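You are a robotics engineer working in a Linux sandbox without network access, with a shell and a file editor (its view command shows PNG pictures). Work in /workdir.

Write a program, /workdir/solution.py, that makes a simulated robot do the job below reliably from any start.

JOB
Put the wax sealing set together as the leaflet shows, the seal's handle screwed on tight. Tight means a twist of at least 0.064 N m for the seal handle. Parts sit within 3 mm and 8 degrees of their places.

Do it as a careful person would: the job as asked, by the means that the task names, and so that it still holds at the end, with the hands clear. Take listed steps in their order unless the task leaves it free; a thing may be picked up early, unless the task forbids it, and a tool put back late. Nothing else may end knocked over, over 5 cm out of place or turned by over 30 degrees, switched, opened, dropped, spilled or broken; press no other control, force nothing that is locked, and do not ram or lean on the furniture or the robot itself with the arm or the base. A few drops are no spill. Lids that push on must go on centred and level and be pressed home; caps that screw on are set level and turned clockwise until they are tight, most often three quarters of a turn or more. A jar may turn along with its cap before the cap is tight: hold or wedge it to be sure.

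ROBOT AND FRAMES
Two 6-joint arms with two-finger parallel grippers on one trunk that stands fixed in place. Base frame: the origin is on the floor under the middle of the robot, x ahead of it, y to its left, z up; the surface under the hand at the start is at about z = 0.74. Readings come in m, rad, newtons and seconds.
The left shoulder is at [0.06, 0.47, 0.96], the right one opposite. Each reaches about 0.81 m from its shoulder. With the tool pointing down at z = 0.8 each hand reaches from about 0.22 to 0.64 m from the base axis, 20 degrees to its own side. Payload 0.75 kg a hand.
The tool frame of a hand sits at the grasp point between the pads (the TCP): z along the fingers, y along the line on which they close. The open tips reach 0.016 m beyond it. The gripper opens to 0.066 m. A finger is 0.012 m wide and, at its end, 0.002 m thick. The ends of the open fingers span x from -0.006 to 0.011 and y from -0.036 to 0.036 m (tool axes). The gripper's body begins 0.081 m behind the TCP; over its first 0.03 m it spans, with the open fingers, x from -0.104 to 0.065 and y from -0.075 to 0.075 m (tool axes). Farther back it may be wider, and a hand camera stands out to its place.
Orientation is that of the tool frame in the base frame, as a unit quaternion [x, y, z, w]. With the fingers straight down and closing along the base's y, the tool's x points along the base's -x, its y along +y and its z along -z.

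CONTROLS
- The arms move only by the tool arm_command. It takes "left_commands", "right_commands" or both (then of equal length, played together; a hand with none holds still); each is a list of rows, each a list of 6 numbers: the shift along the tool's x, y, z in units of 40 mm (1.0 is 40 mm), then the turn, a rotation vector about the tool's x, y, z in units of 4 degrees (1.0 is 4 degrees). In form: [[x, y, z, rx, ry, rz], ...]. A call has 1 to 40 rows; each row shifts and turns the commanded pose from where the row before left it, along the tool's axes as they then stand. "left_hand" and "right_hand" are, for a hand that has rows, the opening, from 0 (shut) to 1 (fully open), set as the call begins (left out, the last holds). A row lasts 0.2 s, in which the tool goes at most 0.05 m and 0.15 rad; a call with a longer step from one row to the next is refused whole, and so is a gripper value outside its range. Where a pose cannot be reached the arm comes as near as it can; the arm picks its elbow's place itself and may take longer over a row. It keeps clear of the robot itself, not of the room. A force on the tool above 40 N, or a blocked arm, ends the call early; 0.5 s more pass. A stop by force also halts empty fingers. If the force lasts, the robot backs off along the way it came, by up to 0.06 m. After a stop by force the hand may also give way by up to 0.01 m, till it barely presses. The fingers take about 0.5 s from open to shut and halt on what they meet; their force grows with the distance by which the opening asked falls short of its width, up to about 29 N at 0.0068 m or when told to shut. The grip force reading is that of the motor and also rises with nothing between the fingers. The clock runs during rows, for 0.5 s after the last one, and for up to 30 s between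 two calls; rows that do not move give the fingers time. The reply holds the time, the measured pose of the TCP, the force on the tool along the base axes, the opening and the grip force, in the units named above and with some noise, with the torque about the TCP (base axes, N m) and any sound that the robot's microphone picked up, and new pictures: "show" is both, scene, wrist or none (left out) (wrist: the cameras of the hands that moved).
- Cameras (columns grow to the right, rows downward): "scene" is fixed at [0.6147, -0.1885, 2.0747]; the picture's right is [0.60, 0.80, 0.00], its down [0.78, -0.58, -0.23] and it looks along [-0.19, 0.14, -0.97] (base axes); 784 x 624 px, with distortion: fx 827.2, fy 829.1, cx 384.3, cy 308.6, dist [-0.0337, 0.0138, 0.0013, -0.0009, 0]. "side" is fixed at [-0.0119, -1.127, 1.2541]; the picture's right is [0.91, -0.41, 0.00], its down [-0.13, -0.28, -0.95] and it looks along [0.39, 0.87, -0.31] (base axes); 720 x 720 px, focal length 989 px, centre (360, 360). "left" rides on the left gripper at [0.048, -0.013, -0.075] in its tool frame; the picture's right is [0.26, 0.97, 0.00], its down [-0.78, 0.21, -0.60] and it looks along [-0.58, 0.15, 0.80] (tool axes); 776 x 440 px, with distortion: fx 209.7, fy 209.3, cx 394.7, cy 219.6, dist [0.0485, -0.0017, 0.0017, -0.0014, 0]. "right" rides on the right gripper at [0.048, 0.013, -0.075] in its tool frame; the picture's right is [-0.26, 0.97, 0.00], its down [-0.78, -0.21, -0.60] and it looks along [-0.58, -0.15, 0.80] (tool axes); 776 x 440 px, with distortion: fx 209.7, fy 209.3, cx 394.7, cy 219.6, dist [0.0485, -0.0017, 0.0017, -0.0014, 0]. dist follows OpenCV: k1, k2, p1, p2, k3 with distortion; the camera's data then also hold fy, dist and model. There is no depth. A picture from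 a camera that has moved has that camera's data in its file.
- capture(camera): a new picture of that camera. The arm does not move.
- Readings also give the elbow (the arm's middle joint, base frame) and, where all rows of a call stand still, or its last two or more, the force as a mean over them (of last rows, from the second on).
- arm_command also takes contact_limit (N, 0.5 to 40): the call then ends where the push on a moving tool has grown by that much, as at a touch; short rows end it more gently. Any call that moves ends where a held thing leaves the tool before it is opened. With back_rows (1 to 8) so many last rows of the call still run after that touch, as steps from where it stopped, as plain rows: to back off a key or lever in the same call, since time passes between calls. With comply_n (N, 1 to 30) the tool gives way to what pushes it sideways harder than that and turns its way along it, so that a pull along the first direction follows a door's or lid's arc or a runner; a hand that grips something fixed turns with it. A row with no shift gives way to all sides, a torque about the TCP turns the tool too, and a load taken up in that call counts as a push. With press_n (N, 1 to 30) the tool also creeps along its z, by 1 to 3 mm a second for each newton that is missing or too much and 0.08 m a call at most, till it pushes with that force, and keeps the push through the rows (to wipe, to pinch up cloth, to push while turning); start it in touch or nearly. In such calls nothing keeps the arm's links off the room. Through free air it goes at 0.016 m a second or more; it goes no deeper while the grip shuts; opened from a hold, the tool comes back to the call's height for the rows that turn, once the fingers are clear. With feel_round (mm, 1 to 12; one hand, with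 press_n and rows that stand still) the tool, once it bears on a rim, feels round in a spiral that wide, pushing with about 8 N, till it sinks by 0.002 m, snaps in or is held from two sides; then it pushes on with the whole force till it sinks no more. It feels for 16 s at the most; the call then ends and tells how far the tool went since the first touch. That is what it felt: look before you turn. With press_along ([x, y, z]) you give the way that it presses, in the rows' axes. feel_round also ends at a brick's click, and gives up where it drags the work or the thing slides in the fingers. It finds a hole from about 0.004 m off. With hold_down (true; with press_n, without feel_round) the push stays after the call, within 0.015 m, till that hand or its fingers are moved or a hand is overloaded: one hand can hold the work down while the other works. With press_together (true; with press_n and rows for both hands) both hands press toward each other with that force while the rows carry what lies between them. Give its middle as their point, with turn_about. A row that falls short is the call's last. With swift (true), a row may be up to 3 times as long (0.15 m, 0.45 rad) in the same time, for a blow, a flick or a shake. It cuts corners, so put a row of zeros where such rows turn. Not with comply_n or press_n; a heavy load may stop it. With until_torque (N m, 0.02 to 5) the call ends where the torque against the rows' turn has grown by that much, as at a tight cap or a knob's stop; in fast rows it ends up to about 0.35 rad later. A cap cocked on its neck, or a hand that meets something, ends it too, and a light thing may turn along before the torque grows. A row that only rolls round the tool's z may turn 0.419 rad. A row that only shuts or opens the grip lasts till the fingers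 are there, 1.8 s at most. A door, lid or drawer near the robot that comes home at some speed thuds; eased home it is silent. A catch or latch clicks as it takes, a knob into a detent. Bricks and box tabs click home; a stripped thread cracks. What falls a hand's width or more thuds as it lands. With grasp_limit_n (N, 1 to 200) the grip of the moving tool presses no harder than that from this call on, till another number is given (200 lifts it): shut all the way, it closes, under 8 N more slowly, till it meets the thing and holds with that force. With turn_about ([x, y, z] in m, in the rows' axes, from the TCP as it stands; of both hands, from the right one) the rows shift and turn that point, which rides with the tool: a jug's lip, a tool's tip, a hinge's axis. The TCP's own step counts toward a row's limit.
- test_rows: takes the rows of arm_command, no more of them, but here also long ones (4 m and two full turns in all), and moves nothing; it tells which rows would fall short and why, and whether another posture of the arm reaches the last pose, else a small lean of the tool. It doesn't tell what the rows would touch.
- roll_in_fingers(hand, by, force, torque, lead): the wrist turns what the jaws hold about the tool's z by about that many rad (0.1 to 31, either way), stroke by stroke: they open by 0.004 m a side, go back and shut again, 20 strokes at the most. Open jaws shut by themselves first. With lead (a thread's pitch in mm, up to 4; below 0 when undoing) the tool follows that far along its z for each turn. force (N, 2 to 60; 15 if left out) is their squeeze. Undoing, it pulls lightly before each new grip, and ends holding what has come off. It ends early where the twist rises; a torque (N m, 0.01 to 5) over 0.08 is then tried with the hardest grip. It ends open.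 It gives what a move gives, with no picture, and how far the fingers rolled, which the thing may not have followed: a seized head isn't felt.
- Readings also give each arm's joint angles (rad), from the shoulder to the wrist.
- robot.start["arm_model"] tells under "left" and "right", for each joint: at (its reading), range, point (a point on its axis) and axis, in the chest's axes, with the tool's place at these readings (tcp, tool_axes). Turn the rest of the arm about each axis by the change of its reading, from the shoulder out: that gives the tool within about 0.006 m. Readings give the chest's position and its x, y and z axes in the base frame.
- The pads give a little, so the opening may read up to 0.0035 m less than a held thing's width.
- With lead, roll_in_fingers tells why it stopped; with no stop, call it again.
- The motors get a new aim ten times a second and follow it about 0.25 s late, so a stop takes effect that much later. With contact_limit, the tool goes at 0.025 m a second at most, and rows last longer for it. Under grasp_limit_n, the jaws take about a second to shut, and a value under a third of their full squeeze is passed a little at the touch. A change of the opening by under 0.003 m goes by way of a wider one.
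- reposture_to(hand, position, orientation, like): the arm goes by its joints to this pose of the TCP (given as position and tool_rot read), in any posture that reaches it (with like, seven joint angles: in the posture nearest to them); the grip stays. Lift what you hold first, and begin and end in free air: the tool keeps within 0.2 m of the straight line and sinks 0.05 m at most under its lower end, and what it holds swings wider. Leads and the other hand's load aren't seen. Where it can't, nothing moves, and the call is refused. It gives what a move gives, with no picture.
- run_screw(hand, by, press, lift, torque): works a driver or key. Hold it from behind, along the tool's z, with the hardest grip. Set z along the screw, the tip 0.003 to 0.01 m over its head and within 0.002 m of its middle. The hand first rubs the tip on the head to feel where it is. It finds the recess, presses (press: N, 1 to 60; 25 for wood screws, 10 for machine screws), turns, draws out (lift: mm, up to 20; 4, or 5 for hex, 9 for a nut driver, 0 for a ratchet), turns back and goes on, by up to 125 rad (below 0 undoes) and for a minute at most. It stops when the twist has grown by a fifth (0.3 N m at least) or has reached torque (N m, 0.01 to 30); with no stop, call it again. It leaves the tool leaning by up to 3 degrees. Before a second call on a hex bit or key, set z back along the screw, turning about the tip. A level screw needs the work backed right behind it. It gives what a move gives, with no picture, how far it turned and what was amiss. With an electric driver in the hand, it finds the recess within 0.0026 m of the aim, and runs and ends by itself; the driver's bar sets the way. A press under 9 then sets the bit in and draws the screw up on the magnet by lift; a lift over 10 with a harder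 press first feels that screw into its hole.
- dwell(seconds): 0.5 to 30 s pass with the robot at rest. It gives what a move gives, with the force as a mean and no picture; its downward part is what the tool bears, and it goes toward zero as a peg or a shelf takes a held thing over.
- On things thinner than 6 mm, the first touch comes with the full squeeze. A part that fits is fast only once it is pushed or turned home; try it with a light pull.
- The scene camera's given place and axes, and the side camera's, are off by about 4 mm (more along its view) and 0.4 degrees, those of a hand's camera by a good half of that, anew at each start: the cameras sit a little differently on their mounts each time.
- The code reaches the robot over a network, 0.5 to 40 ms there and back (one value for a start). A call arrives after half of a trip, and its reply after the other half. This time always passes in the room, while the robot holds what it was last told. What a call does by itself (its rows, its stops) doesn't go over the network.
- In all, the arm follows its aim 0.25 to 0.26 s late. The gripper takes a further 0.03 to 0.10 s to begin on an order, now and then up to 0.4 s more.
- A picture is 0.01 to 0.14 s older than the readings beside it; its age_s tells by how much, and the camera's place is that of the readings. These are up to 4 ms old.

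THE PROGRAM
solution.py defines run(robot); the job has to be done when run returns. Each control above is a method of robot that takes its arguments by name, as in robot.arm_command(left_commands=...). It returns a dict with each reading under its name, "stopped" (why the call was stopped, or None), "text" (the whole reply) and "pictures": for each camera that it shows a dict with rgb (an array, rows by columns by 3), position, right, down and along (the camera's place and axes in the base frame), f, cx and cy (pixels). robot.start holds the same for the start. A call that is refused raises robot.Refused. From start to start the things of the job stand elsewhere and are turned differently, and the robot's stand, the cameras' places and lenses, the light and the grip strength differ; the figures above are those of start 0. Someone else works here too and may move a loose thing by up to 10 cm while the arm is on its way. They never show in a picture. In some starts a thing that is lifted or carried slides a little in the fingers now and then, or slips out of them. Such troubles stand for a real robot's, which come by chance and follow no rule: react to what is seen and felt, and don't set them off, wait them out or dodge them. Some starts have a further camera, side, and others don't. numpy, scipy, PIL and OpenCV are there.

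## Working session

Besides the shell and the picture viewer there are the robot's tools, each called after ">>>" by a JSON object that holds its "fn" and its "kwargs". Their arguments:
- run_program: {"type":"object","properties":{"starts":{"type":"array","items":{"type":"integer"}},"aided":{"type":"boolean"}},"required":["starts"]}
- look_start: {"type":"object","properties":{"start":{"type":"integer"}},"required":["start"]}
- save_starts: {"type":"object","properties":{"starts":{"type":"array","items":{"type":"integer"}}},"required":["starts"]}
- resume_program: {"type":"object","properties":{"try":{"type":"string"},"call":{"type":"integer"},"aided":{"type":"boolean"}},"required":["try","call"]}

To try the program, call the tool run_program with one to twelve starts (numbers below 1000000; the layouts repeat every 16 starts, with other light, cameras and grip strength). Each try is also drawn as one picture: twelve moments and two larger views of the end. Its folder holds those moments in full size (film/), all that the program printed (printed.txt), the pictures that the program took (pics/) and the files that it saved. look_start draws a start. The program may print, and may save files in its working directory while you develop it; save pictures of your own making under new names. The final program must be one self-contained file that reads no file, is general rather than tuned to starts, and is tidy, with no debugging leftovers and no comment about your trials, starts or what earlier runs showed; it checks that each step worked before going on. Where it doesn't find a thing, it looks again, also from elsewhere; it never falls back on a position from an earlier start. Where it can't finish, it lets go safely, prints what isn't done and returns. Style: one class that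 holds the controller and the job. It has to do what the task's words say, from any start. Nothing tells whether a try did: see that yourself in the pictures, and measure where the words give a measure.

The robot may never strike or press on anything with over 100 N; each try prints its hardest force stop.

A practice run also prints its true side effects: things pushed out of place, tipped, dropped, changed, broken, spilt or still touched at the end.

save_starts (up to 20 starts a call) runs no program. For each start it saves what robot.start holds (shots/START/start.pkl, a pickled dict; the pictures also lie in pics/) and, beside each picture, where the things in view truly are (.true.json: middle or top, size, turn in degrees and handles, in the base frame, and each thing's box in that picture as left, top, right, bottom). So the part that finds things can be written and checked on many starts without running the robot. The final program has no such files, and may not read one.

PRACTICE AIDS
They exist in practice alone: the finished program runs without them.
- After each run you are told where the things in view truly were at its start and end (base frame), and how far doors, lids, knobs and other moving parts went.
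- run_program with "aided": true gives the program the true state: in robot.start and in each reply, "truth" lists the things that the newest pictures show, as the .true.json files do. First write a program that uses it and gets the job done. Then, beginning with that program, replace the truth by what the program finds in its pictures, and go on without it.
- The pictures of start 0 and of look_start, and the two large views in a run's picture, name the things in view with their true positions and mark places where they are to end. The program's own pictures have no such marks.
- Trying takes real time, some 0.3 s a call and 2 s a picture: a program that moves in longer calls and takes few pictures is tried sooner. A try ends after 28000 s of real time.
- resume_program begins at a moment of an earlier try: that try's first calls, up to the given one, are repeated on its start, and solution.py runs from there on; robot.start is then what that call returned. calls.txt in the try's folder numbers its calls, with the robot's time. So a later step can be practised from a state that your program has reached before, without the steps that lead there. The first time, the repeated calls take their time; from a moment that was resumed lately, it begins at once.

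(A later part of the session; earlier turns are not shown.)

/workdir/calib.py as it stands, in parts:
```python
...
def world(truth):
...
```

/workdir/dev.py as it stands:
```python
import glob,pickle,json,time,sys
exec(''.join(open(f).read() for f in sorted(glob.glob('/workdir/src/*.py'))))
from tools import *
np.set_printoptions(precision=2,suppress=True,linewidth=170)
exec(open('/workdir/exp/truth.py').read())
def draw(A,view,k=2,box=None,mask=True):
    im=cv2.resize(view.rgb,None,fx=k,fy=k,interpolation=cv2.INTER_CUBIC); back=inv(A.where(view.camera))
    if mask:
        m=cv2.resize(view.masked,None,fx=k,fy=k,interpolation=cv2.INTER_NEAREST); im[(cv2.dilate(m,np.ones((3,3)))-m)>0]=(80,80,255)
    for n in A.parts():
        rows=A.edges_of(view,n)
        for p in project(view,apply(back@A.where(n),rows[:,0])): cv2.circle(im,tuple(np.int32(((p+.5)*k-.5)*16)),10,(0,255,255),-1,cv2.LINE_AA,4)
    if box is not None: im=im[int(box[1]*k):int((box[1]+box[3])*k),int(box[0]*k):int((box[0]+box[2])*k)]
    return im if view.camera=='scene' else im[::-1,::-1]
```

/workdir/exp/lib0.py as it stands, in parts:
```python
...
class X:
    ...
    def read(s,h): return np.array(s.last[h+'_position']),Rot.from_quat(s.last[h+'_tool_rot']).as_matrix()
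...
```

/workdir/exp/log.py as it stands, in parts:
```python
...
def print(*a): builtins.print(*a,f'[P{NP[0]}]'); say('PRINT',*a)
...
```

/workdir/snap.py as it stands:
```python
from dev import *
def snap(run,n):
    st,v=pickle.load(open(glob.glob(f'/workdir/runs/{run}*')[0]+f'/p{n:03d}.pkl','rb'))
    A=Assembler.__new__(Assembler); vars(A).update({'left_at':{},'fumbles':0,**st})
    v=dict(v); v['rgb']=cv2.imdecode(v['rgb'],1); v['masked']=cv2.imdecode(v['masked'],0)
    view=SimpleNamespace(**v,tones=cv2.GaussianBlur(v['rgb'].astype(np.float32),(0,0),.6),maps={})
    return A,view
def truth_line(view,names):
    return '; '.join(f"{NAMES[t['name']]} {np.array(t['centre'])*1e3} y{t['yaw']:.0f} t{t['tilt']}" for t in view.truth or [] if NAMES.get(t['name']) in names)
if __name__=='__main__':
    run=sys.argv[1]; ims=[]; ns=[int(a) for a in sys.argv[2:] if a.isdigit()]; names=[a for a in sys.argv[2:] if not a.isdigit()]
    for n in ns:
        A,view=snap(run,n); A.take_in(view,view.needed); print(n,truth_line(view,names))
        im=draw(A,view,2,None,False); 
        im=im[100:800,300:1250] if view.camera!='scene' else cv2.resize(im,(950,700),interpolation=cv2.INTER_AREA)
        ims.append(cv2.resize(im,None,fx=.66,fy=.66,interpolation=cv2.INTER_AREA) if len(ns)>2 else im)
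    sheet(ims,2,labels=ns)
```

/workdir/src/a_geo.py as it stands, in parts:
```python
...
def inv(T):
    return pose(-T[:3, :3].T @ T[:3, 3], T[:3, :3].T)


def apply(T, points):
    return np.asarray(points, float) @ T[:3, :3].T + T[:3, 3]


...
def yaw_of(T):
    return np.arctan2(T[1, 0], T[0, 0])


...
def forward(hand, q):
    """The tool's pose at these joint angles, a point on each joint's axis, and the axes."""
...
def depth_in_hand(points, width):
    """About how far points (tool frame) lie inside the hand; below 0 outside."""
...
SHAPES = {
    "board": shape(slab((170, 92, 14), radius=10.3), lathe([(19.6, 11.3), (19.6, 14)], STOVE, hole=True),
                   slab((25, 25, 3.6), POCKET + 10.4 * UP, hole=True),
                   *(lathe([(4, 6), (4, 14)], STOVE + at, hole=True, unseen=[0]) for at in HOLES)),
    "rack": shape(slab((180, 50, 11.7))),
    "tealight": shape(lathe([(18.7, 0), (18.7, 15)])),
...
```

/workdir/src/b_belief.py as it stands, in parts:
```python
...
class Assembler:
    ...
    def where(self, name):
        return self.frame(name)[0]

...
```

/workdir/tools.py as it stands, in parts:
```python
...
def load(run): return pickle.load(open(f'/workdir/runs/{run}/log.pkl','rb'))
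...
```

>>> {"fn": "run_program", "kwargs": {"starts": [36,37,38,39,40,41,42,43,44,45,46,47], "aided": true}}

```text
start 36: the program ran to its end; ended at 784 s after 534 calls; force stops 0; side effects: none; picture: runs/025_start36/film.png
truly, at the start (base frame, m): sealing set board middle [0.535, -0.053, 0.747], turned -90.0 degrees; tealight middle [0.525, 0.273, 0.747], turned -83.0 degrees; stove pillar middle [0.426, 0.162, 0.773], turned -96.0 degrees; stove pillar middle [0.42, 0.116, 0.773], turned -96.0 degrees; stove pillar middle [0.415, 0.07, 0.773], turned -96.0 degrees; stove ring middle [0.466, -0.229, 0.745], turned -19.0 degrees; melting spoon middle [0.352, -0.168, 0.748], turned -90.0 degrees; square seal head middle [0.554, -0.259, 0.75], turned 141.0 degrees; seal handle middle [0.345, 0.072, 0.773], turned 11.0 degrees; letter-m type block middle [0.426, 0.33, 0.752], turned -87.0 degrees; letter-u type block middle [0.511, 0.335, 0.752], turned -94.0 degrees; pillar rack middle [0.418, 0.093, 0.746], turned -96.0 degrees; letter-t type block middle [0.411, 0.41, 0.752], turned -85.0 degrees; letter-w type block middle [0.376, 0.483, 0.752], turned -86.0 degrees; type holder middle [0.516, 0.505, 0.753], turned -90.0 degrees; letter-v type block middle [0.431, 0.545, 0.752], turned -95.0 degrees
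truly, at the end (base frame, m): sealing set board middle [0.535, -0.053, 0.747], turned -92.0 degrees; tealight middle [0.537, -0.018, 0.759], turned -74.0 degrees; stove pillar middle [0.568, -0.018, 0.775], turned -15.0 degrees; stove pillar middle [0.521, -0.043, 0.775], turned -106.0 degrees; stove pillar middle [0.522, 0.01, 0.775], turned -91.0 degrees; stove ring middle [0.537, -0.017, 0.801], turned 28.0 degrees; melting spoon middle [0.512, -0.049, 0.805], turned -127.0 degrees; square seal head middle [0.534, -0.107, 0.761], turned 176.0 degrees; seal handle middle [0.534, -0.107, 0.797], turned -23.0 degrees; maple washi roll middle [0.306, -0.454, 0.755], turned -90.0 degrees; spotted washi roll middle [0.306, -0.527, 0.747], turned -90.0 degrees; letter-w type block middle [0.376, 0.483, 0.752], turned -86.0 degrees; daisy washi roll middle [0.379, -0.454, 0.747], turned -90.0 degrees; locking wedge middle [0.361, 0.55, 0.75], turned -10.0 degrees; maple washi roll middle [0.379, -0.527, 0.747], turned -90.0 degrees; striped washi roll middle [0.306, -0.6, 0.747], turned -90.0 degrees
The set is together and the handle is tight. [P92]

start 37: the program ran to its end; ended at 825 s after 542 calls; force stops 0; side effects: none; picture: runs/025_start37/film.png
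truly, at the start (base frame, m): sealing set board middle [0.491, -0.031, 0.747], turned -86.0 degrees; tealight middle [0.576, 0.254, 0.747], turned -122.0 degrees; stove pillar middle [0.376, 0.181, 0.773], turned -84.0 degrees; stove pillar middle [0.381, 0.135, 0.773], turned -84.0 degrees; stove pillar middle [0.386, 0.089, 0.773], turned -84.0 degrees; stove ring middle [0.462, -0.187, 0.745], turned 84.0 degrees; melting spoon middle [0.373, -0.113, 0.748], turned -84.0 degrees; square seal head middle [0.549, -0.277, 0.75], turned -51.0 degrees; seal handle middle [0.546, 0.112, 0.773], turned -148.0 degrees; pillar rack middle [0.383, 0.112, 0.746], turned -84.0 degrees; maple washi roll middle [0.306, -0.454, 0.755], turned -90.0 degrees; daisy washi roll middle [0.379, -0.454, 0.747], turned -90.0 degrees; letter-m type block middle [0.426, 0.33, 0.752], turned -87.0 degrees; sealing set leaflet middle [0.695, -0.025, 0.873], turned -90.0 degrees; starry washi roll middle [0.452, -0.454, 0.747], turned -90.0 degrees
truly, at the end (base frame, m): sealing set board middle [0.487, -0.035, 0.747], turned -90.0 degrees; tealight middle [0.486, 0.002, 0.759], turned 163.0 degrees; stove pillar middle [0.518, 0.001, 0.775], turned -57.0 degrees; stove pillar middle [0.472, 0.027, 0.775], turned -78.0 degrees; stove pillar middle [0.472, -0.026, 0.775], turned -104.0 degrees; stove ring middle [0.487, 0.001, 0.801], turned 151.0 degrees; melting spoon middle [0.465, -0.032, 0.805], turned -124.0 degrees; square seal head middle [0.488, -0.089, 0.761], turned -3.0 degrees; seal handle middle [0.488, -0.089, 0.797], turned -138.0 degrees; maple washi roll middle [0.306, -0.454, 0.755], turned -90.0 degrees; spotted washi roll middle [0.306, -0.527, 0.747], turned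 -90.0 degrees; daisy washi roll middle [0.379, -0.454, 0.747], turned -90.0 degrees; letter-w type block middle [0.376, 0.483, 0.752], turned -86.0 degrees; maple washi roll middle [0.379, -0.527, 0.747], turned -90.0 degrees; striped washi roll middle [0.306, -0.6, 0.747], turned -90.0 degrees; letter-t type block middle [0.411, 0.41, 0.752], turned -85.0 degrees
Step failed: not where it should be: head [P60]
The set is together and the handle is tight. [P93]

start 38: the program ran to its end; ended at 859 s after 612 calls; force stops 0; side effects: none; picture: runs/025_start38/film.png
truly, at the start (base frame, m): sealing set board middle [0.524, -0.127, 0.747], turned -81.0 degrees; tealight middle [0.548, 0.113, 0.747], turned 115.0 degrees; stove pillar middle [0.403, -0.026, 0.773], turned -87.0 degrees; stove pillar middle [0.406, -0.072, 0.773], turned -87.0 degrees; stove pillar middle [0.408, -0.118, 0.773], turned -87.0 degrees; stove ring middle [0.46, -0.293, 0.745], turned -10.0 degrees; melting spoon middle [0.358, -0.285, 0.748], turned -102.0 degrees; square seal head middle [0.427, 0.136, 0.75], turned -174.0 degrees; seal handle middle [0.538, 0.014, 0.773], turned 79.0 degrees; pillar rack middle [0.407, -0.095, 0.746], turned -87.0 degrees; sealing set leaflet middle [0.695, -0.125, 0.873], turned -90.0 degrees; starry washi roll middle [0.452, -0.554, 0.747], turned -90.0 degrees; daisy washi roll middle [0.379, -0.554, 0.747], turned -90.0 degrees; letter-m type block middle [0.426, 0.23, 0.752], turned -87.0 degrees; maple washi roll middle [0.306, -0.554, 0.755], turned -90.0 degrees; letter-t type block middle [0.411, 0.31, 0.752], turned -85.0 degrees
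truly, at the end (base frame, m): sealing set board middle [0.521, -0.129, 0.747], turned -85.0 degrees; tealight middle [0.519, -0.093, 0.759], turned 124.0 degrees; stove pillar middle [0.501, -0.068, 0.775], turned -100.0 degrees; stove pillar middle [0.505, -0.122, 0.775], turned -99.0 degrees; stove pillar middle [0.549, -0.09, 0.775], turned -98.0 degrees; stove ring middle [0.518, -0.092, 0.801], turned 35.0 degrees; melting spoon middle [0.498, -0.128, 0.805], turned -119.0 degrees; square seal head middle [0.526, -0.183, 0.761], turned 2.0 degrees; seal handle middle [0.526, -0.183, 0.797], turned 63.0 degrees; locking wedge middle [0.361, 0.45, 0.75], turned -10.0 degrees; maple washi roll middle [0.306, -0.554, 0.755], turned -90.0 degrees; letter-w type block middle [0.376, 0.383, 0.752], turned -86.0 degrees; daisy washi roll middle [0.379, -0.554, 0.747], turned -90.0 degrees; letter-v type block middle [0.431, 0.445, 0.752], turned -95.0 degrees; spotted washi roll middle [0.306, -0.627, 0.747], turned -90.0 degrees; letter-t type block middle [0.411, 0.31, 0.752], turned -85.0 degrees
The set is together and the handle is tight. [P109]

start 39: the program ran to its end; ended at 819 s after 555 calls; force stops 0; side effects: none; picture: runs/025_start39/film.png
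truly, at the start (base frame, m): sealing set board middle [0.52, 0.003, 0.747], turned -90.0 degrees; tealight middle [0.489, 0.216, 0.747], turned 53.0 degrees; stove pillar middle [0.403, 0.176, 0.773], turned -92.0 degrees; stove pillar middle [0.401, 0.13, 0.773], turned -92.0 degrees; stove pillar middle [0.399, 0.084, 0.773], turned -92.0 degrees; stove ring middle [0.491, -0.225, 0.745], turned -129.0 degrees; melting spoon middle [0.351, -0.201, 0.748], turned -96.0 degrees; square seal head middle [0.367, -0.07, 0.75], turned 110.0 degrees; seal handle middle [0.425, 0.275, 0.773], turned -82.0 degrees; letter-m type block middle [0.426, 0.33, 0.752], turned -87.0 degrees; letter-u type block middle [0.511, 0.335, 0.752], turned -94.0 degrees; pillar rack middle [0.4, 0.107, 0.746], turned -92.0 degrees; letter-t type block middle [0.411, 0.41, 0.752], turned -85.0 degrees; letter-w type block middle [0.376, 0.483, 0.752], turned -86.0 degrees; type holder middle [0.516, 0.505, 0.753], turned -90.0 degrees; letter-v type block middle [0.431, 0.545, 0.752], turned -95.0 degrees
truly, at the end (base frame, m): sealing set board middle [0.52, 0.001, 0.747], turned -90.0 degrees; tealight middle [0.521, 0.036, 0.759], turned 30.0 degrees; stove pillar middle [0.505, 0.063, 0.775], turned -105.0 degrees; stove pillar middle [0.505, 0.009, 0.775], turned -90.0 degrees; stove pillar middle [0.552, 0.036, 0.775], turned -90.0 degrees; stove ring middle [0.52, 0.036, 0.801], turned -90.0 degrees; melting spoon middle [0.496, 0.003, 0.805], turned -126.0 degrees; square seal head middle [0.52, -0.053, 0.761], turned 177.0 degrees; seal handle middle [0.52, -0.053, 0.797], turned 164.0 degrees; maple washi roll middle [0.306, -0.454, 0.755], turned -90.0 degrees; spotted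 washi roll middle [0.306, -0.527, 0.747], turned -90.0 degrees; daisy washi roll middle [0.379, -0.454, 0.747], turned -90.0 degrees; letter-w type block middle [0.376, 0.483, 0.752], turned -86.0 degrees; locking wedge middle [0.361, 0.55, 0.75], turned -10.0 degrees; maple washi roll middle [0.379, -0.527, 0.747], turned -90.0 degrees; striped washi roll middle [0.306, -0.6, 0.747], turned -90.0 degrees
The set is together and the handle is tight. [P94]

start 40: the program ran to its end; ended at 811 s after 569 calls; force stops 0; side effects: none; picture: runs/025_start40/film.png
truly, at the start (base frame, m): sealing set board middle [0.49, -0.105, 0.747], turned -106.0 degrees; tealight middle [0.484, 0.145, 0.747], turned 52.0 degrees; stove pillar middle [0.347, 0.055, 0.773], turned -83.0 degrees; stove pillar middle [0.352, 0.009, 0.773], turned -83.0 degrees; stove pillar middle [0.358, -0.036, 0.773], turned -83.0 degrees; stove ring middle [0.481, -0.27, 0.745], turned 0.0 degrees; melting spoon middle [0.377, -0.219, 0.748], turned -98.0 degrees; square seal head middle [0.4, 0.122, 0.75], turned -52.0 degrees; seal handle middle [0.546, 0.116, 0.773], turned 60.0 degrees; pillar rack middle [0.355, -0.013, 0.746], turned -83.0 degrees; letter-m type block middle [0.426, 0.28, 0.752], turned -87.0 degrees; letter-u type block middle [0.511, 0.285, 0.752], turned -94.0 degrees; daisy washi roll middle [0.379, -0.504, 0.747], turned -90.0 degrees; maple washi roll middle [0.306, -0.504, 0.755], turned -90.0 degrees; letter-t type block middle [0.411, 0.36, 0.752], turned -85.0 degrees; starry washi roll middle [0.452, -0.504, 0.747], turned -90.0 degrees
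truly, at the end (base frame, m): sealing set board middle [0.486, -0.105, 0.747], turned -111.0 degrees; tealight middle [0.498, -0.072, 0.759], turned -64.0 degrees; stove pillar middle [0.475, -0.091, 0.775], turned -110.0 degrees; stove pillar middle [0.528, -0.082, 0.775], turned -110.0 degrees; stove pillar middle [0.494, -0.04, 0.775], turned -96.0 degrees; stove ring middle [0.499, -0.071, 0.801], turned 10.0 degrees; melting spoon middle [0.465, -0.094, 0.805], turned -146.0 degrees; square seal head middle [0.467, -0.156, 0.761], turned -24.0 degrees; seal handle middle [0.467, -0.156, 0.797], turned 28.0 degrees; maple washi roll middle [0.306, -0.504, 0.755], turned -90.0 degrees; locking wedge middle [0.361, 0.5, 0.75], turned -10.0 degrees; letter-w type block middle [0.376, 0.433, 0.752], turned -86.0 degrees; daisy washi roll middle [0.379, -0.504, 0.747], turned -90.0 degrees; spotted washi roll middle [0.306, -0.577, 0.747], turned -90.0 degrees; maple washi roll middle [0.379, -0.577, 0.747], turned -90.0 degrees; letter-v type block middle [0.431, 0.495, 0.752], turned -95.0 degrees
The set is together and the handle is tight. [P101]

start 41: the program ran to its end; ended at 954 s after 697 calls; force stops 0; side effects: none; picture: runs/025_start41/film.png
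truly, at the start (base frame, m): sealing set board middle [0.542, 0.114, 0.747], turned 96.0 degrees; tealight middle [0.557, 0.313, 0.747], turned -15.0 degrees; stove pillar middle [0.431, 0.219, 0.773], turned -94.0 degrees; stove pillar middle [0.428, 0.173, 0.773], turned -94.0 degrees; stove pillar middle [0.425, 0.127, 0.773], turned -94.0 degrees; stove ring middle [0.579, -0.068, 0.745], turned -12.0 degrees; melting spoon middle [0.398, -0.093, 0.748], turned -94.0 degrees; square seal head middle [0.496, -0.085, 0.75], turned 76.0 degrees; seal handle middle [0.46, -0.017, 0.773], turned 81.0 degrees; letter-m type block middle [0.476, 0.38, 0.752], turned -87.0 degrees; letter-u type block middle [0.561, 0.385, 0.752], turned -94.0 degrees; letter-t type block middle [0.461, 0.46, 0.752], turned -85.0 degrees; pillar rack middle [0.426, 0.15, 0.746], turned -94.0 degrees; letter-w type block middle [0.426, 0.533, 0.752], turned -86.0 degrees; type holder middle [0.566, 0.555, 0.753], turned -90.0 degrees; letter-v type block middle [0.481, 0.595, 0.752], turned -95.0 degrees
truly, at the end (base frame, m): sealing set board middle [0.539, 0.114, 0.747], turned 93.0 degrees; tealight middle [0.542, 0.078, 0.759], turned -73.0 degrees; stove pillar middle [0.51, 0.076, 0.775], turned -100.0 degrees; stove pillar middle [0.555, 0.106, 0.775], turned -99.0 degrees; stove pillar middle [0.558, 0.052, 0.775], turned -118.0 degrees; stove ring middle [0.541, 0.078, 0.801], turned -27.0 degrees; melting spoon middle [0.561, 0.112, 0.805], turned 59.0 degrees; square seal head middle [0.535, 0.168, 0.761], turned 91.0 degrees; seal handle middle [0.535, 0.168, 0.797], turned 96.0 degrees; maple washi roll middle [0.356, -0.404, 0.755], turned -90.0 degrees; spotted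 washi roll middle [0.356, -0.477, 0.747], turned -90.0 degrees; striped washi roll middle [0.356, -0.55, 0.747], turned -90.0 degrees; maple washi roll middle [0.429, -0.477, 0.747], turned -90.0 degrees; daisy washi roll middle [0.429, -0.404, 0.747], turned -90.0 degrees; letter-w type block middle [0.426, 0.533, 0.752], turned -86.0 degrees; fern washi roll middle [0.429, -0.55, 0.747], turned -90.0 degrees
The set is together and the handle is tight. [P134]

start 42: the program ran to its end; ended at 785 s after 535 calls; force stops 0; side effects: none; picture: runs/025_start42/film.png
truly, at the start (base frame, m): sealing set board middle [0.501, 0.007, 0.747], turned 98.0 degrees; tealight middle [0.537, 0.204, 0.747], turned 133.0 degrees; stove pillar middle [0.394, 0.152, 0.773], turned -90.0 degrees; stove pillar middle [0.393, 0.106, 0.773], turned -90.0 degrees; stove pillar middle [0.393, 0.06, 0.773], turned -90.0 degrees; stove ring middle [0.49, -0.186, 0.745], turned -171.0 degrees; melting spoon middle [0.383, -0.164, 0.748], turned -103.0 degrees; square seal head middle [0.375, 0.282, 0.75], turned -27.0 degrees; seal handle middle [0.382, -0.055, 0.773], turned 41.0 degrees; pillar rack middle [0.393, 0.083, 0.746], turned -90.0 degrees; letter-m type block middle [0.426, 0.33, 0.752], turned -87.0 degrees; letter-u type block middle [0.511, 0.335, 0.752], turned -94.0 degrees; letter-t type block middle [0.411, 0.41, 0.752], turned -85.0 degrees; daisy washi roll middle [0.379, -0.454, 0.747], turned -90.0 degrees; maple washi roll middle [0.306, -0.454, 0.755], turned -90.0 degrees; letter-w type block middle [0.376, 0.483, 0.752], turned -86.0 degrees
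truly, at the end (base frame, m): sealing set board middle [0.504, 0.006, 0.747], turned 97.0 degrees; tealight middle [0.508, -0.03, 0.759], turned 75.0 degrees; stove pillar middle [0.477, -0.033, 0.775], turned -144.0 degrees; stove pillar middle [0.526, -0.054, 0.775], turned -113.0 degrees; stove pillar middle [0.52, -0.001, 0.775], turned -113.0 degrees; stove ring middle [0.508, -0.029, 0.801], turned -143.0 degrees; melting spoon middle [0.526, 0.006, 0.805], turned 61.0 degrees; square seal head middle [0.497, 0.06, 0.761], turned 5.0 degrees; seal handle middle [0.497, 0.06, 0.797], turned 56.0 degrees; maple washi roll middle [0.306, -0.454, 0.755], turned -90.0 degrees; spotted washi roll middle [0.306, -0.527, 0.747], turned -90.0 degrees; letter-w type block middle [0.376, 0.483, 0.752], turned -86.0 degrees; daisy washi roll middle [0.379, -0.454, 0.747], turned -90.0 degrees; locking wedge middle [0.361, 0.55, 0.75], turned -10.0 degrees; maple washi roll middle [0.379, -0.527, 0.747], turned -90.0 degrees; letter-t type block middle [0.411, 0.41, 0.752], turned -85.0 degrees
The set is together and the handle is tight. [P92]

start 43: the program ran to its end; ended at 905 s after 654 calls; force stops 0; side effects: none; picture: runs/025_start43/film.png
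truly, at the start (base frame, m): sealing set board middle [0.513, -0.009, 0.747], turned 93.0 degrees; tealight middle [0.559, 0.192, 0.747], turned -72.0 degrees; stove pillar middle [0.408, 0.151, 0.773], turned -92.0 degrees; stove pillar middle [0.406, 0.105, 0.773], turned -92.0 degrees; stove pillar middle [0.404, 0.059, 0.773], turned -92.0 degrees; stove ring middle [0.527, -0.19, 0.745], turned 112.0 degrees; melting spoon middle [0.377, -0.16, 0.748], turned -115.0 degrees; square seal head middle [0.409, -0.257, 0.75], turned 169.0 degrees; seal handle middle [0.34, 0.039, 0.773], turned -110.0 degrees; letter-m type block middle [0.426, 0.33, 0.752], turned -87.0 degrees; letter-u type block middle [0.511, 0.335, 0.752], turned -94.0 degrees; letter-t type block middle [0.411, 0.41, 0.752], turned -85.0 degrees; pillar rack middle [0.405, 0.082, 0.746], turned -92.0 degrees; letter-w type block middle [0.376, 0.483, 0.752], turned -86.0 degrees; type holder middle [0.516, 0.505, 0.753], turned -90.0 degrees; letter-v type block middle [0.431, 0.545, 0.752], turned -95.0 degrees
truly, at the end (base frame, m): sealing set board middle [0.509, -0.006, 0.747], turned 87.0 degrees; tealight middle [0.508, -0.042, 0.759], turned -63.0 degrees; stove pillar middle [0.524, -0.016, 0.775], turned -62.0 degrees; stove pillar middle [0.521, -0.07, 0.775], turned -104.0 degrees; stove pillar middle [0.476, -0.04, 0.775], turned -108.0 degrees; stove ring middle [0.507, -0.042, 0.801], turned 87.0 degrees; melting spoon middle [0.531, -0.011, 0.805], turned 54.0 degrees; square seal head middle [0.511, 0.048, 0.761], turned -95.0 degrees; seal handle middle [0.511, 0.048, 0.797], turned -100.0 degrees; maple washi roll middle [0.306, -0.454, 0.755], turned -90.0 degrees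; spotted washi roll middle [0.306, -0.527, 0.747], turned -90.0 degrees; daisy washi roll middle [0.379, -0.454, 0.747], turned -90.0 degrees; letter-w type block middle [0.376, 0.483, 0.752], turned -86.0 degrees; maple washi roll middle [0.379, -0.527, 0.747], turned -90.0 degrees; striped washi roll middle [0.306, -0.6, 0.747], turned -90.0 degrees; letter-t type block middle [0.411, 0.41, 0.752], turned -85.0 degrees
Step failed: not where it should be: head [P60]
The set is together and the handle is tight. [P105]

start 44: the program ran to its end; ended at 956 s after 689 calls; force stops 0; side effects: none; picture: runs/025_start44/film.png
truly, at the start (base frame, m): sealing set board middle [0.551, 0.059, 0.747], turned -107.0 degrees; tealight middle [0.527, 0.224, 0.747], turned -20.0 degrees; stove pillar middle [0.418, 0.155, 0.773], turned -90.0 degrees; stove pillar middle [0.418, 0.109, 0.773], turned -90.0 degrees; stove pillar middle [0.418, 0.063, 0.773], turned -90.0 degrees; stove ring middle [0.558, -0.23, 0.745], turned 9.0 degrees; melting spoon middle [0.436, -0.14, 0.748], turned -71.0 degrees; square seal head middle [0.419, 0.231, 0.75], turned -89.0 degrees; seal handle middle [0.461, 0.234, 0.773], turned -4.0 degrees; letter-m type block middle [0.476, 0.33, 0.752], turned -87.0 degrees; pillar rack middle [0.418, 0.086, 0.746], turned -90.0 degrees; letter-t type block middle [0.461, 0.41, 0.752], turned -85.0 degrees; letter-u type block middle [0.561, 0.335, 0.752], turned -94.0 degrees; letter-w type block middle [0.426, 0.483, 0.752], turned -86.0 degrees; locking wedge middle [0.411, 0.55, 0.75], turned -10.0 degrees; type holder middle [0.566, 0.505, 0.753], turned -90.0 degrees
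truly, at the end (base frame, m): sealing set board middle [0.55, 0.06, 0.747], turned -108.0 degrees; tealight middle [0.561, 0.094, 0.759], turned -40.0 degrees; stove pillar middle [0.539, 0.073, 0.775], turned -78.0 degrees; stove pillar middle [0.556, 0.124, 0.775], turned -78.0 degrees; stove pillar middle [0.591, 0.084, 0.775], turned -64.0 degrees; stove ring middle [0.562, 0.094, 0.801], turned 12.0 degrees; melting spoon middle [0.532, 0.071, 0.805], turned -145.0 degrees; square seal head middle [0.533, 0.009, 0.761], turned 159.0 degrees; seal handle middle [0.533, 0.009, 0.797], turned 14.0 degrees; maple washi roll middle [0.356, -0.454, 0.755], turned -90.0 degrees; spotted washi roll middle [0.356, -0.527, 0.747], turned -90.0 degrees; daisy washi roll middle [0.429, -0.454, 0.747], turned -90.0 degrees; striped washi roll middle [0.356, -0.6, 0.747], turned -90.0 degrees; maple washi roll middle [0.429, -0.527, 0.747], turned -90.0 degrees; letter-w type block middle [0.426, 0.483, 0.752], turned -86.0 degrees; locking wedge middle [0.411, 0.55, 0.75], turned -10.0 degrees
The set is together and the handle is tight. [P118]

start 45: the program ran to its end; ended at 1911 s after 832 calls; force stops 0; side effects: none; picture: runs/025_start45/film.png
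truly, at the start (base frame, m): sealing set board middle [0.583, 0.018, 0.747], turned -90.0 degrees; tealight middle [0.544, 0.156, 0.747], turned -156.0 degrees; stove pillar middle [0.452, 0.159, 0.773], turned -106.0 degrees; stove pillar middle [0.44, 0.115, 0.773], turned -106.0 degrees; stove pillar middle [0.427, 0.071, 0.773], turned -106.0 degrees; stove ring middle [0.551, -0.151, 0.745], turned -92.0 degrees; melting spoon middle [0.46, -0.162, 0.748], turned -85.0 degrees; square seal head middle [0.49, -0.054, 0.75], turned -76.0 degrees; seal handle middle [0.493, 0.268, 0.773], turned -172.0 degrees; pillar rack middle [0.433, 0.093, 0.746], turned -106.0 degrees; letter-m type block middle [0.476, 0.38, 0.752], turned -87.0 degrees; letter-u type block middle [0.561, 0.385, 0.752], turned -94.0 degrees; letter-t type block middle [0.461, 0.46, 0.752], turned -85.0 degrees; letter-w type block middle [0.426, 0.533, 0.752], turned -86.0 degrees; sealing set leaflet middle [0.746, 0.034, 0.873], turned -89.0 degrees
truly, at the end (base frame, m): sealing set board middle [0.584, 0.016, 0.747], turned -91.0 degrees; tealight middle [0.584, 0.052, 0.759], turned -152.0 degrees; stove pillar middle [0.569, 0.026, 0.775], turned -77.0 degrees; stove pillar middle [0.57, 0.079, 0.775], turned -90.0 degrees; stove pillar middle [0.616, 0.051, 0.775], turned -135.0 degrees; stove ring middle [0.585, 0.052, 0.801], turned -92.0 degrees; melting spoon middle [0.553, 0.009, 0.789], turned -133.0 degrees; square seal head middle [0.583, -0.038, 0.761], turned -94.0 degrees; seal handle middle [0.583, -0.038, 0.797], turned -94.0 degrees; maple washi roll middle [0.356, -0.404, 0.755], turned -90.0 degrees; spotted washi roll middle [0.356, -0.477, 0.747], turned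 -90.0 degrees; striped washi roll middle [0.356, -0.55, 0.747], turned -90.0 degrees; maple washi roll middle [0.429, -0.477, 0.747], turned -90.0 degrees; daisy washi roll middle [0.429, -0.404, 0.747], turned -90.0 degrees; letter-w type block middle [0.426, 0.533, 0.752], turned -86.0 degrees; fern washi roll middle [0.429, -0.55, 0.747], turned -90.0 degrees
Step failed: cannot find: spoon [P122]
Step failed: out of the hands' reach: spoon [P131]
Step failed: cannot find: spoon [P141]
Step failed: cannot find: spoon [P151]
Step failed: cannot find: spoon [P161]
Step failed: cannot find: spoon [P171]
Not done: spoon [P171]

start 46: the program ran to its end; ended at 921 s after 667 calls; force stops 0; side effects: none; picture: runs/025_start46/film.png
truly, at the start (base frame, m): sealing set board middle [0.568, -0.005, 0.747], turned -94.0 degrees; tealight middle [0.593, 0.194, 0.747], turned -37.0 degrees; stove pillar middle [0.449, 0.151, 0.773], turned -88.0 degrees; stove pillar middle [0.451, 0.105, 0.773], turned -88.0 degrees; stove pillar middle [0.452, 0.059, 0.773], turned -88.0 degrees; stove ring middle [0.552, -0.214, 0.745], turned 89.0 degrees; melting spoon middle [0.448, -0.135, 0.748], turned -73.0 degrees; square seal head middle [0.371, -0.073, 0.75], turned -51.0 degrees; seal handle middle [0.4, 0.248, 0.773], turned 70.0 degrees; pillar rack middle [0.451, 0.082, 0.746], turned -88.0 degrees; letter-m type block middle [0.476, 0.33, 0.752], turned -87.0 degrees; letter-u type block middle [0.561, 0.335, 0.752], turned -94.0 degrees; letter-t type block middle [0.461, 0.41, 0.752], turned -85.0 degrees; letter-w type block middle [0.426, 0.483, 0.752], turned -86.0 degrees; locking wedge middle [0.411, 0.55, 0.75], turned -10.0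 degrees; type holder middle [0.566, 0.505, 0.753], turned -90.0 degrees
truly, at the end (base frame, m): sealing set board middle [0.568, -0.006, 0.747], turned -96.0 degrees; tealight middle [0.571, 0.029, 0.759], turned -50.0 degrees; stove pillar middle [0.603, 0.027, 0.775], turned -35.0 degrees; stove pillar middle [0.559, 0.058, 0.775], turned -80.0 degrees; stove pillar middle [0.554, 0.005, 0.775], turned -95.0 degrees; stove ring middle [0.572, 0.029, 0.801], turned 24.0 degrees; melting spoon middle [0.545, 0.001, 0.805], turned -134.0 degrees; square seal head middle [0.563, -0.06, 0.761], turned -9.0 degrees; seal handle middle [0.563, -0.06, 0.797], turned 176.0 degrees; maple washi roll middle [0.356, -0.454, 0.755], turned -90.0 degrees; spotted washi roll middle [0.356, -0.527, 0.747], turned -90.0 degrees; letter-w type block middle [0.426, 0.483, 0.752], turned -86.0 degrees; daisy washi roll middle [0.429, -0.454, 0.747], turned -90.0 degrees; locking wedge middle [0.411, 0.55, 0.75], turned -10.0 degrees; striped washi roll middle [0.356, -0.6, 0.747], turned -90.0 degrees; maple washi roll middle [0.429, -0.527, 0.747], turned -90.0 degrees
The set is together and the handle is tight. [P103]

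start 47: the program ran to its end; ended at 897 s after 655 calls; force stops 0; side effects: none; picture: runs/025_start47/film.png
truly, at the start (base frame, m): sealing set board middle [0.506, -0.059, 0.747], turned -84.0 degrees; tealight middle [0.505, 0.115, 0.747], turned -136.0 degrees; stove pillar middle [0.367, 0.095, 0.773], turned -78.0 degrees; stove pillar middle [0.376, 0.05, 0.773], turned -78.0 degrees; stove pillar middle [0.386, 0.005, 0.773], turned -78.0 degrees; stove ring middle [0.517, -0.236, 0.745], turned -168.0 degrees; melting spoon middle [0.356, -0.201, 0.748], turned -97.0 degrees; square seal head middle [0.571, 0.228, 0.75], turned -52.0 degrees; seal handle middle [0.418, -0.235, 0.773], turned 20.0 degrees; pillar rack middle [0.381, 0.028, 0.746], turned -78.0 degrees; maple washi roll middle [0.306, -0.454, 0.755], turned -90.0 degrees; daisy washi roll middle [0.379, -0.454, 0.747], turned -90.0 degrees; starry washi roll middle [0.452, -0.454, 0.747], turned -90.0 degrees; spotted washi roll middle [0.306, -0.527, 0.747], turned -90.0 degrees; maple washi roll middle [0.379, -0.527, 0.747], turned -90.0 degrees; starry washi roll middle [0.452, -0.527, 0.747], turned -90.0 degrees
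truly, at the end (base frame, m): sealing set board middle [0.504, -0.056, 0.747], turned -91.0 degrees; tealight middle [0.504, -0.02, 0.759], turned -155.0 degrees; stove pillar middle [0.536, -0.02, 0.775], turned -121.0 degrees; stove pillar middle [0.49, 0.007, 0.775], turned -90.0 degrees; stove pillar middle [0.489, -0.046, 0.775], turned -105.0 degrees; stove ring middle [0.505, -0.02, 0.801], turned 150.0 degrees; melting spoon middle [0.481, -0.051, 0.805], turned -126.0 degrees; square seal head middle [0.503, -0.11, 0.761], turned 176.0 degrees; seal handle middle [0.503, -0.11, 0.797], turned 18.0 degrees; maple washi roll middle [0.306, -0.454, 0.755], turned -90.0 degrees; spotted washi roll middle [0.306, -0.527, 0.747], turned -90.0 degrees; letter-w type block middle [0.376, 0.483, 0.752], turned -86.0 degrees; daisy washi roll middle [0.379, -0.454, 0.747], turned -90.0 degrees; locking wedge middle [0.361, 0.55, 0.75], turned -10.0 degrees; maple washi roll middle [0.379, -0.527, 0.747], turned -90.0 degrees; striped washi roll middle [0.306, -0.6, 0.747], turned -90.0 degrees
The set is together and the handle is tight. [P109]
```

```bash
cd /workdir; export OMP_NUM_THREADS=1 OPENBLAS_NUM_THREADS=1; python brief.py 025; cat > t29.py <<'E'
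# when a thing truly moved, from the logged pictures
from snap import *
run,name=sys.argv[1:3]; last=None
for f in sorted(glob.glob(f'runs/{run}*/p*.pkl')):
    st,v=pickle.load(open(f,'rb')); W=world(v['truth'] or [],True)
    if name in W and 'board' in W:
        T=inv(W['board'][0])@W[name][0]; k=np.r_[T[:3,3]*1e3,np.degrees(yaw_of(T)),W[name][1]]
        if last is None or np.abs(k-last).max()>1.8: print(f[-8:-4],k); last=k
E
python t29.py 025_start45 spoon | tail -12
```

```text
025_36  S tea@82l25. pil1@136l35. pil3@176r30. pil2@233l20. rin@281r20. spo@336r5. hea@381r15. han@423r10. screw@461r20x31:---------FF I END 784
025_37  S tea@82l25. pil1@133l20. pil3@172r20. pil2@227l10. rin@279r15. spo@329r5. hea@368r0 !where it should be: head! S hea@388r20. han@429l35. screw@486r0x37:--------FF I END 824
025_38  S tea@88l10~_T. tea@140r10~. pil1@198r15. pil3@234r5. pil2@271r10~. rin@310r5. spo@349r0. hea@391l0_T. hea@439r5. han@494r25. screw@537r0x37:--------FF I END 858
025_39  S tea@86l15~. pil1@139l20. pil2@176l10. pil3@221l20~. rin@264r25. spo@319r15. hea@360r15. han@400l35. screw@457r30x27:-----------FF I END 819
025_40  S tea@82l35* tea@104l35* tea@109l35~. pil1@148r15. pil2@201r10. pil3@236r10. rin@277r10. spo@312r0. hea@353r30~. han@406l15_T. han@453r5. screw@505r0x37:-------FF I END 810
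025_41  S tea@81l15. pil2@135l20. pil3@174l10~. pil1@217l10. rin@254r40. spo@308r0_T. spo@349l11. ?rin I rin@410l10~. ?spo I spo@449l10~~.. hea@511r5_T. hea@563l5.. han@626l15. screw@664l0x37:--------FF I END 953
025_42  S tea@81l25. pil2@134r25. pil3@192l20. pil1@243l20. rin@286r15. spo@340r31. hea@398l10. han@447l15. screw@485l15x31:---------FF I END 784
025_43  S tea@81l30~. pil2@143r25~. pil3@208l25. pil1@267r15~. rin@335r15. spo@376r31~. hea@432r0 !where it should be: head! S hea@452r5_T. hea@487l15~. han@546l15. screw@578l30x27:-----------FF I END 905
025_44  S tea@80l15~. pil1@131l25~. pil2@178l10. pil3@211l15~. rin@255r5_T. rin@306l35~~. spo@372r30. hea@424l15_T. hea@475r30. han@526l25. ?rin I screw@582l40x19:----------------FF I END 956
025_45  S tea@83l25~. pil1@148l30. pil3@189l25. pil2@228l20. rin@271r5_T. rin@322l25. spo@376r25. hea@428r30. han@466l40. screw@522r40x17:------------------FF I S !cannot find: spoon! S ?spo I spo@1289 ! the hands' reach: spoon! S !cannot find: spoon! S !cannot find: spoon! S !cannot find: spoon! S !cannot find: spoon! END 1910
025_46  S tea@88l25. pil1@139l30. pil2@177l20. pil3@218r30. rin@272r35. spo@312r20. hea@355r20. han@400l45. screw@454r35x21:--------------F-F-F-FF I END 921
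025_47  S tea@87l25. pil1@132r25. pil3@195r10.. pil2@251l15. rin@299r15~. spo@361r0~~. hea@409l25_T. hea@462r0. han@513r5... screw@570r0x37:--------FF I END 896
p001 [ 180. -123.    1.    5.    7.]
p040 [ 178. -124.    1.    5.    7.]
p063 [ 178. -126.   11.    4.    7.]
p064 [ -5. -20.  94. -35.   4.]
p065 [ -6. -22.  71. -35.   2.]
p067 [ -4. -22.  58. -35.   2.]
p068 [ -4. -22.  58. -35.   0.]
p089 [  8. -32.  42. -43.  53.]
```

```bash
cd /workdir && export OMP_NUM_THREADS=1 OPENBLAS_NUM_THREADS=1; awk '/P86 /,/P91 /' runs/025_start45/log.txt | cut -c1-175; python snap.py 025_start45 87 88 89 90 spoon
```

```text
  P86 #365 han/229:87+90 spo/201:79 rin/157:90 boa/70:94 hea/48:56
     handle on board [53.6  0.2 26.1] ax[0.9 0.6] yaw-179.3 board [582.6  15.6 740.1] ax[-0.1  0.1] yaw-90.1
>screw  #365 t522/910
 >plan_strokes  #365 t522/910
 <plan_strokes right,[-5.1  0.  55.1]/180/140,..17
 >travel left [262.8 460.1 986.5]/-178/180  #365 t522/911
 >travel right [581.8 -43.1 861.3]/-100/140 0.04  #368 t537/926
 P87 #372 han/230:90 spo/162:77 rac/157:99 rin/151:100 boa/94:99 pil3/46:89 hea/34:76
    handle on board [53.4 -0.2 27. ] ax[0.2 0. ] yaw179.0 board [582.6  15.5 740.1] ax[-0.1  0.1] yaw-90.1
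 P88 #374 han/228:89+88 boa/194:93 rac/150:99 hea/107:81 spo/76:63 rin/45:87 pil3/33:79
    handle on board [53.5 -0.3 27.1] ax[0.2 0.1] yaw178.8 board [582.6  15.5 740.1] ax[-0.1  0.1] yaw-90.1
 >settle right [581.3 -43.  822.3]/-100/140 [0. 0. 8.] across=1 height=3 turn=2 #374 t552/945
  c [-1.3 -0.9 -3.9] went [-0.7 -0.1 -2.7] F [0.8 1.1 2.7]
  c [-0.8 -0.8 -2. ] went [-2.1 -1.7 -5. ] F [5.7 3.4 1.9]
  c [0.7 0.4 1.5] went [-0.5 -0.3 -0.3] F [-17.1  -9.6   1.8]
  c [1.  0.6 1.7] went [0.5 0.2 1.9] F [-15.3  -9.4   2.6]
  c [0.7 0.4 0.4] went [1.2 0.7 0.7] F [-16.5 -10.3   1.8]
 <settle True
 >stroke right 16 3  #379 t556/949
  >grip right 0  #379 t556/949
  <grip 0.0221
  s [ 0.2  0.3  0.4  0.7  0.6 -0.7] Fz 5.9 Tz -13 w 0.0221
  s [ 0.6  1.4  0.2 -0.2 -0.  -0.4] Fz 4.4 Tz -8 w 0.0221
  s [ 1.1  0.7  0.1 -0.2 -0.5  0.3] Fz 7.3 Tz 15 w 0.0221
  s [ 0.8  0.4  0.1 -0.4 -0.1  0.1] Fz 7.3 Tz -18 w 0.0221
  s [ 0.2 -0.  -0.2 -0.3 -0.5 -0.3] Fz 8.7 Tz -79 w 0.0221
  s [-0.  -0.3  0.  -0.3 -0.4  0.2] Fz 8.0 Tz -2 w 0.0221
  >grip right 0.04  #387 t565/976
  <grip 0.0399
 <stroke False
 P89 #390 han/228:86+86 boa/214:80+80 rac/140:100 hea/101:81 spo/69:35 rin/35:51 pil3/36:100
    handle on board [53.5  0.1 27. ] ax[0.1 0.1] yaw178.6 board [582.3  16.1 740.1] ax[-0.1  0.1] yaw-90.1
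 >settle right [581.4 -42.4 822.3]/-100/140 [0. 0. 8.] across=1 height=3 turn=2 #390 t571/987
  c [1.1 0.1 0.7] went [1.  0.5 1.5] F [-18.5  -9.9   2. ]
 <settle True
 >stroke right 16 3  #391 t572/988
  >grip right 0  #391 t572/988
  <grip 0.0224
  s [ 0.3  0.2 -0.1  0.5  0.4 -0.7] Fz 3.9 Tz 54 w 0.0224
  s [-0.2  0.7 -0.7 -0.2  0.  -0.2] Fz 3.9 Tz -49 w 0.0224
  s [-0.4  1.  -0.9 -0.5 -0.2 -0. ] Fz 6.5 Tz 8 w 0.0224
  s [ 0.1  1.8 -1.2 -0.5 -0.2  0.3] Fz 8.0 Tz -4 w 0.0224
  s [-0.1  1.5 -1.  -0.1 -0.1  0.6] Fz 7.7 Tz 3 w 0.0224
  s [-0.5  0.8 -1.   0.2 -0.1  0.2] Fz 8.0 Tz -109 w 0.0224
  >grip right 0.04  #399 t581/1012
  <grip 0.0402
 <stroke False
 P90 #402 han/223:84+86 boa/213:78+78 rac/135:99 hea/100:73 spo/58:24 rin/29:45 pil3/24:96
    handle on board [53.6 -0.  26.7] ax[-0.3  0.4] yaw178.3 board [582.   16.1 740.1] ax[-0.1  0.1] yaw-90.1
 >settle right [580.9 -42.5 822. ]/-100/140 [0. 0. 8.] across=1 height=3 turn=2 #402 t587/1021
  c [-0.2  1.5  0.7] went [0.6 1.3 0.7] F [-17.7 -10.3   1.8]
  c [-0.6  0.6  0.2] went [0.  0.6 0.7] F [-17.7  -9.1   2. ]
 <settle True
 >stroke right 16 3  #404 t589/1024
  >grip right 0  #404 t589/1024
  <grip 0.0226
  s [ 1.2 -0.1 -0.3 -0.   0.6 -0.7] Fz 4.5 Tz 54 w 0.0226
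  s [ 0.3 -0.4 -0.2 -0.  -0.1 -0.2] Fz 6.1 Tz 29 w 0.0226
  s [ 0.2 -0.3 -0.4 -0.2 -0.3  0.2] Fz 8.8 Tz -4 w 0.0225
  s [ 0.8  0.4 -0.7 -0.6 -0.3 -0. ] Fz 8.3 Tz 38 w 0.0226
  s [-0.  -0.  -0.6 -0.5 -0.3  0.2] Fz 7.4 Tz 18 w 0.0225
  s [ 0.  -0.3 -0.7 -0.3 -0.2  0.2] Fz 7.8 Tz -40 w 0.0225
  >grip right 0.04  #412 t599/1050
  <grip 0.0404
 <stroke False
 P91 #415 han/223:87+86 boa/206:77+78 rac/130:100 hea/100:80 spo/61:23 pil3/28:100 rin/29:52
87 spoon [562.  20. 805.] y-125 t0
88 spoon [562.  20. 805.] y-125 t0
89 spoon [552.   8. 789.] y-133 t53
90 spoon [552.   8. 789.] y-133 t53
```

View /workdir/v/a.png

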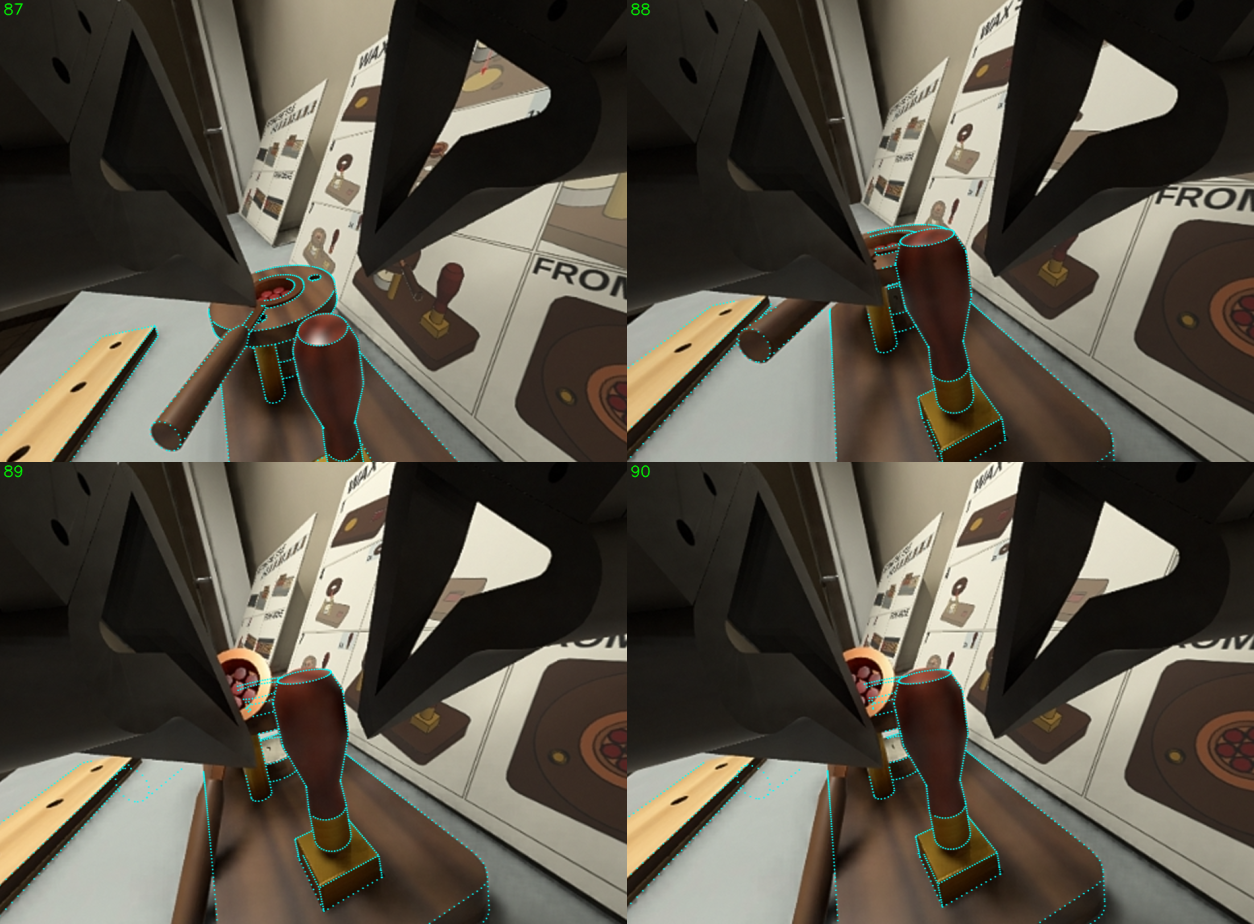

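```bash
cd /workdir && export OMP_NUM_THREADS=1 OPENBLAS_NUM_THREADS=1; cat > t30.py <<'E'
# clearance of the hand model from the spoon along logged calls
from snap import *
def clear(run,n,c0,c1,show=True):
    A,view=snap(run,n); REC=pickle.load(open(glob.glob(f'runs/{run}*')[0]+'/log.pkl','rb')); sk=apply(A.where('spoon'),SHAPES['spoon'].skin); out=[]
    for c,h,aim,q,R in REC:
        if c0<=c<=c1:
            T=forward(h,q+A.offset[h])[0]@A.local[h]; p=apply(inv(T),sk); w=R[h+'_grip_width']; d=-depth_in_hand(p,w); k=d.argmin()
            out.append((d[k],c,p[k],w))
            if show: print(c,h,'w %.0f'%(w*1e3),'d %.1f'%(d[k]*1e3),p[k]*1e3,'az %.0f'%np.degrees(yaw_of(T)),'z',round(T[2,3]*1e3,1))
    return min(out,key=lambda o:o[0])
if __name__=='__main__':
    clear('025_start45',88,372,392)
    import re
    for f in sorted(glob.glob('runs/02[15]*/log.txt')):
        s=open(f).read(); m=re.search(r'>screw  #(\d+)',s)
        if not m: continue
        p=re.findall(r'P(\d+) #(\d+)',s[m.end():]); e=re.search(r'>inspect  #(\d+)',s[m.end():])
        d,c,pt,w=clear(f.split('/')[1],int(p[1][0]),int(p[1][1]),int(e[1])-1,False); print(f.split('/')[1],'%.1f'%(d*1e3),c-int(p[1][1]),pt*1e3,w)
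E
python t30.py
```

```text
373 right w 40 d 16.3 [-17.86  40.66  31.63] az -100 z 826.6
375 right w 40 d 14.5 [-16.18  37.8   31.12] az -101 z 824.1
376 right w 40 d 14.8 [-16.27  39.    24.37] az -101 z 819.1
377 right w 40 d 14.3 [-14.02  38.49  27.74] az -101 z 818.8
378 right w 40 d 14.6 [-15.58  38.78  25.88] az -100 z 820.6
379 right w 40 d 15.7 [-14.26  39.99  25.78] az -101 z 821.3
380 right w 22 d 20.3 [-20.36  34.84  36.88] az -101 z 821.2
381 right w 22 d 24.6 [-18.09  40.95  33.4 ] az -114 z 821.0
382 right w 22 d 18.4 [23.5  44.61 -8.39] az -130 z 821.2
383 right w 22 d 13.2 [ 25.37  40.15 -11.7 ] az -146 z 821.4
384 right w 22 d 12.1 [24.59 35.89 -6.7 ] az -161 z 821.4
385 right w 22 d 13.5 [24.92 38.03 -5.86] az -175 z 821.7
386 right w 22 d 14.1 [ 27.66  36.79 -12.34] az 179 z 821.6
387 right w 22 d 13.9 [ 27.53  36.63 -12.35] az 180 z 821.8
388 right w 40 d 11.0 [24.06 42.01 -9.61] az 180 z 821.2
389 right w 40 d 14.6 [-14.29  38.82  25.2 ] az -101 z 820.8
391 right w 40 d 15.4 [-17.37  37.18  30.51] az -101 z 822.9
392 right w 22 d 19.9 [-21.91  34.14  34.95] az -101 z 823.0
021_start13 -4.4 188 [ 12.63  33.63 -29.44] 0.0404
021_start14 -2.3 90 [ 11.04  33.39 -14.59] 0.0406
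021_start15 14.4 177 [-19.14  44.85   1.58] 0.04
021_start17 12.4 160 [24.11 35.39 -3.19] 0.0222
021_start28 4.8 16 [ 17.95  39.97 -12.08] 0.04
021_start5 10.0 182 [-13.31  40.98  -0.12] 0.0405
021_start7 8.1 31 [ 22.88  36.89 -18.09] 0.0404
021_start9 18.5 168 [-24.2  -47.71   5.82] 0.0401
025_start36 11.8 178 [23.2  42.57 -1.37] 0.0405
025_start37 12.4 182 [21.69 39.96  8.29] 0.0402
025_start38 10.5 185 [14.71 38.79  6.08] 0.0402
025_start39 11.9 195 [21.37 45.92 -7.06] 0.0403
025_start40 13.5 165 [-15.34  41.1    8.57] 0.0403
025_start41 17.2 158 [-22.61 -45.94   6.89] 0.0404
025_start42 11.6 118 [22.18 42.45  0.26] 0.0403
025_start43 14.7 175 [-15.35 -38.93  26.11] 0.04
025_start44 4.5 170 [ 16.4   38.83 -10.09] 0.0401
025_start45 5.5 257 [17.78 39.43 -8.51] 0.0403
025_start46 5.3 262 [15.61 37.84 -5.62] 0.04
025_start47 9.5 193 [-15.2   37.67   6.16] 0.0403
```

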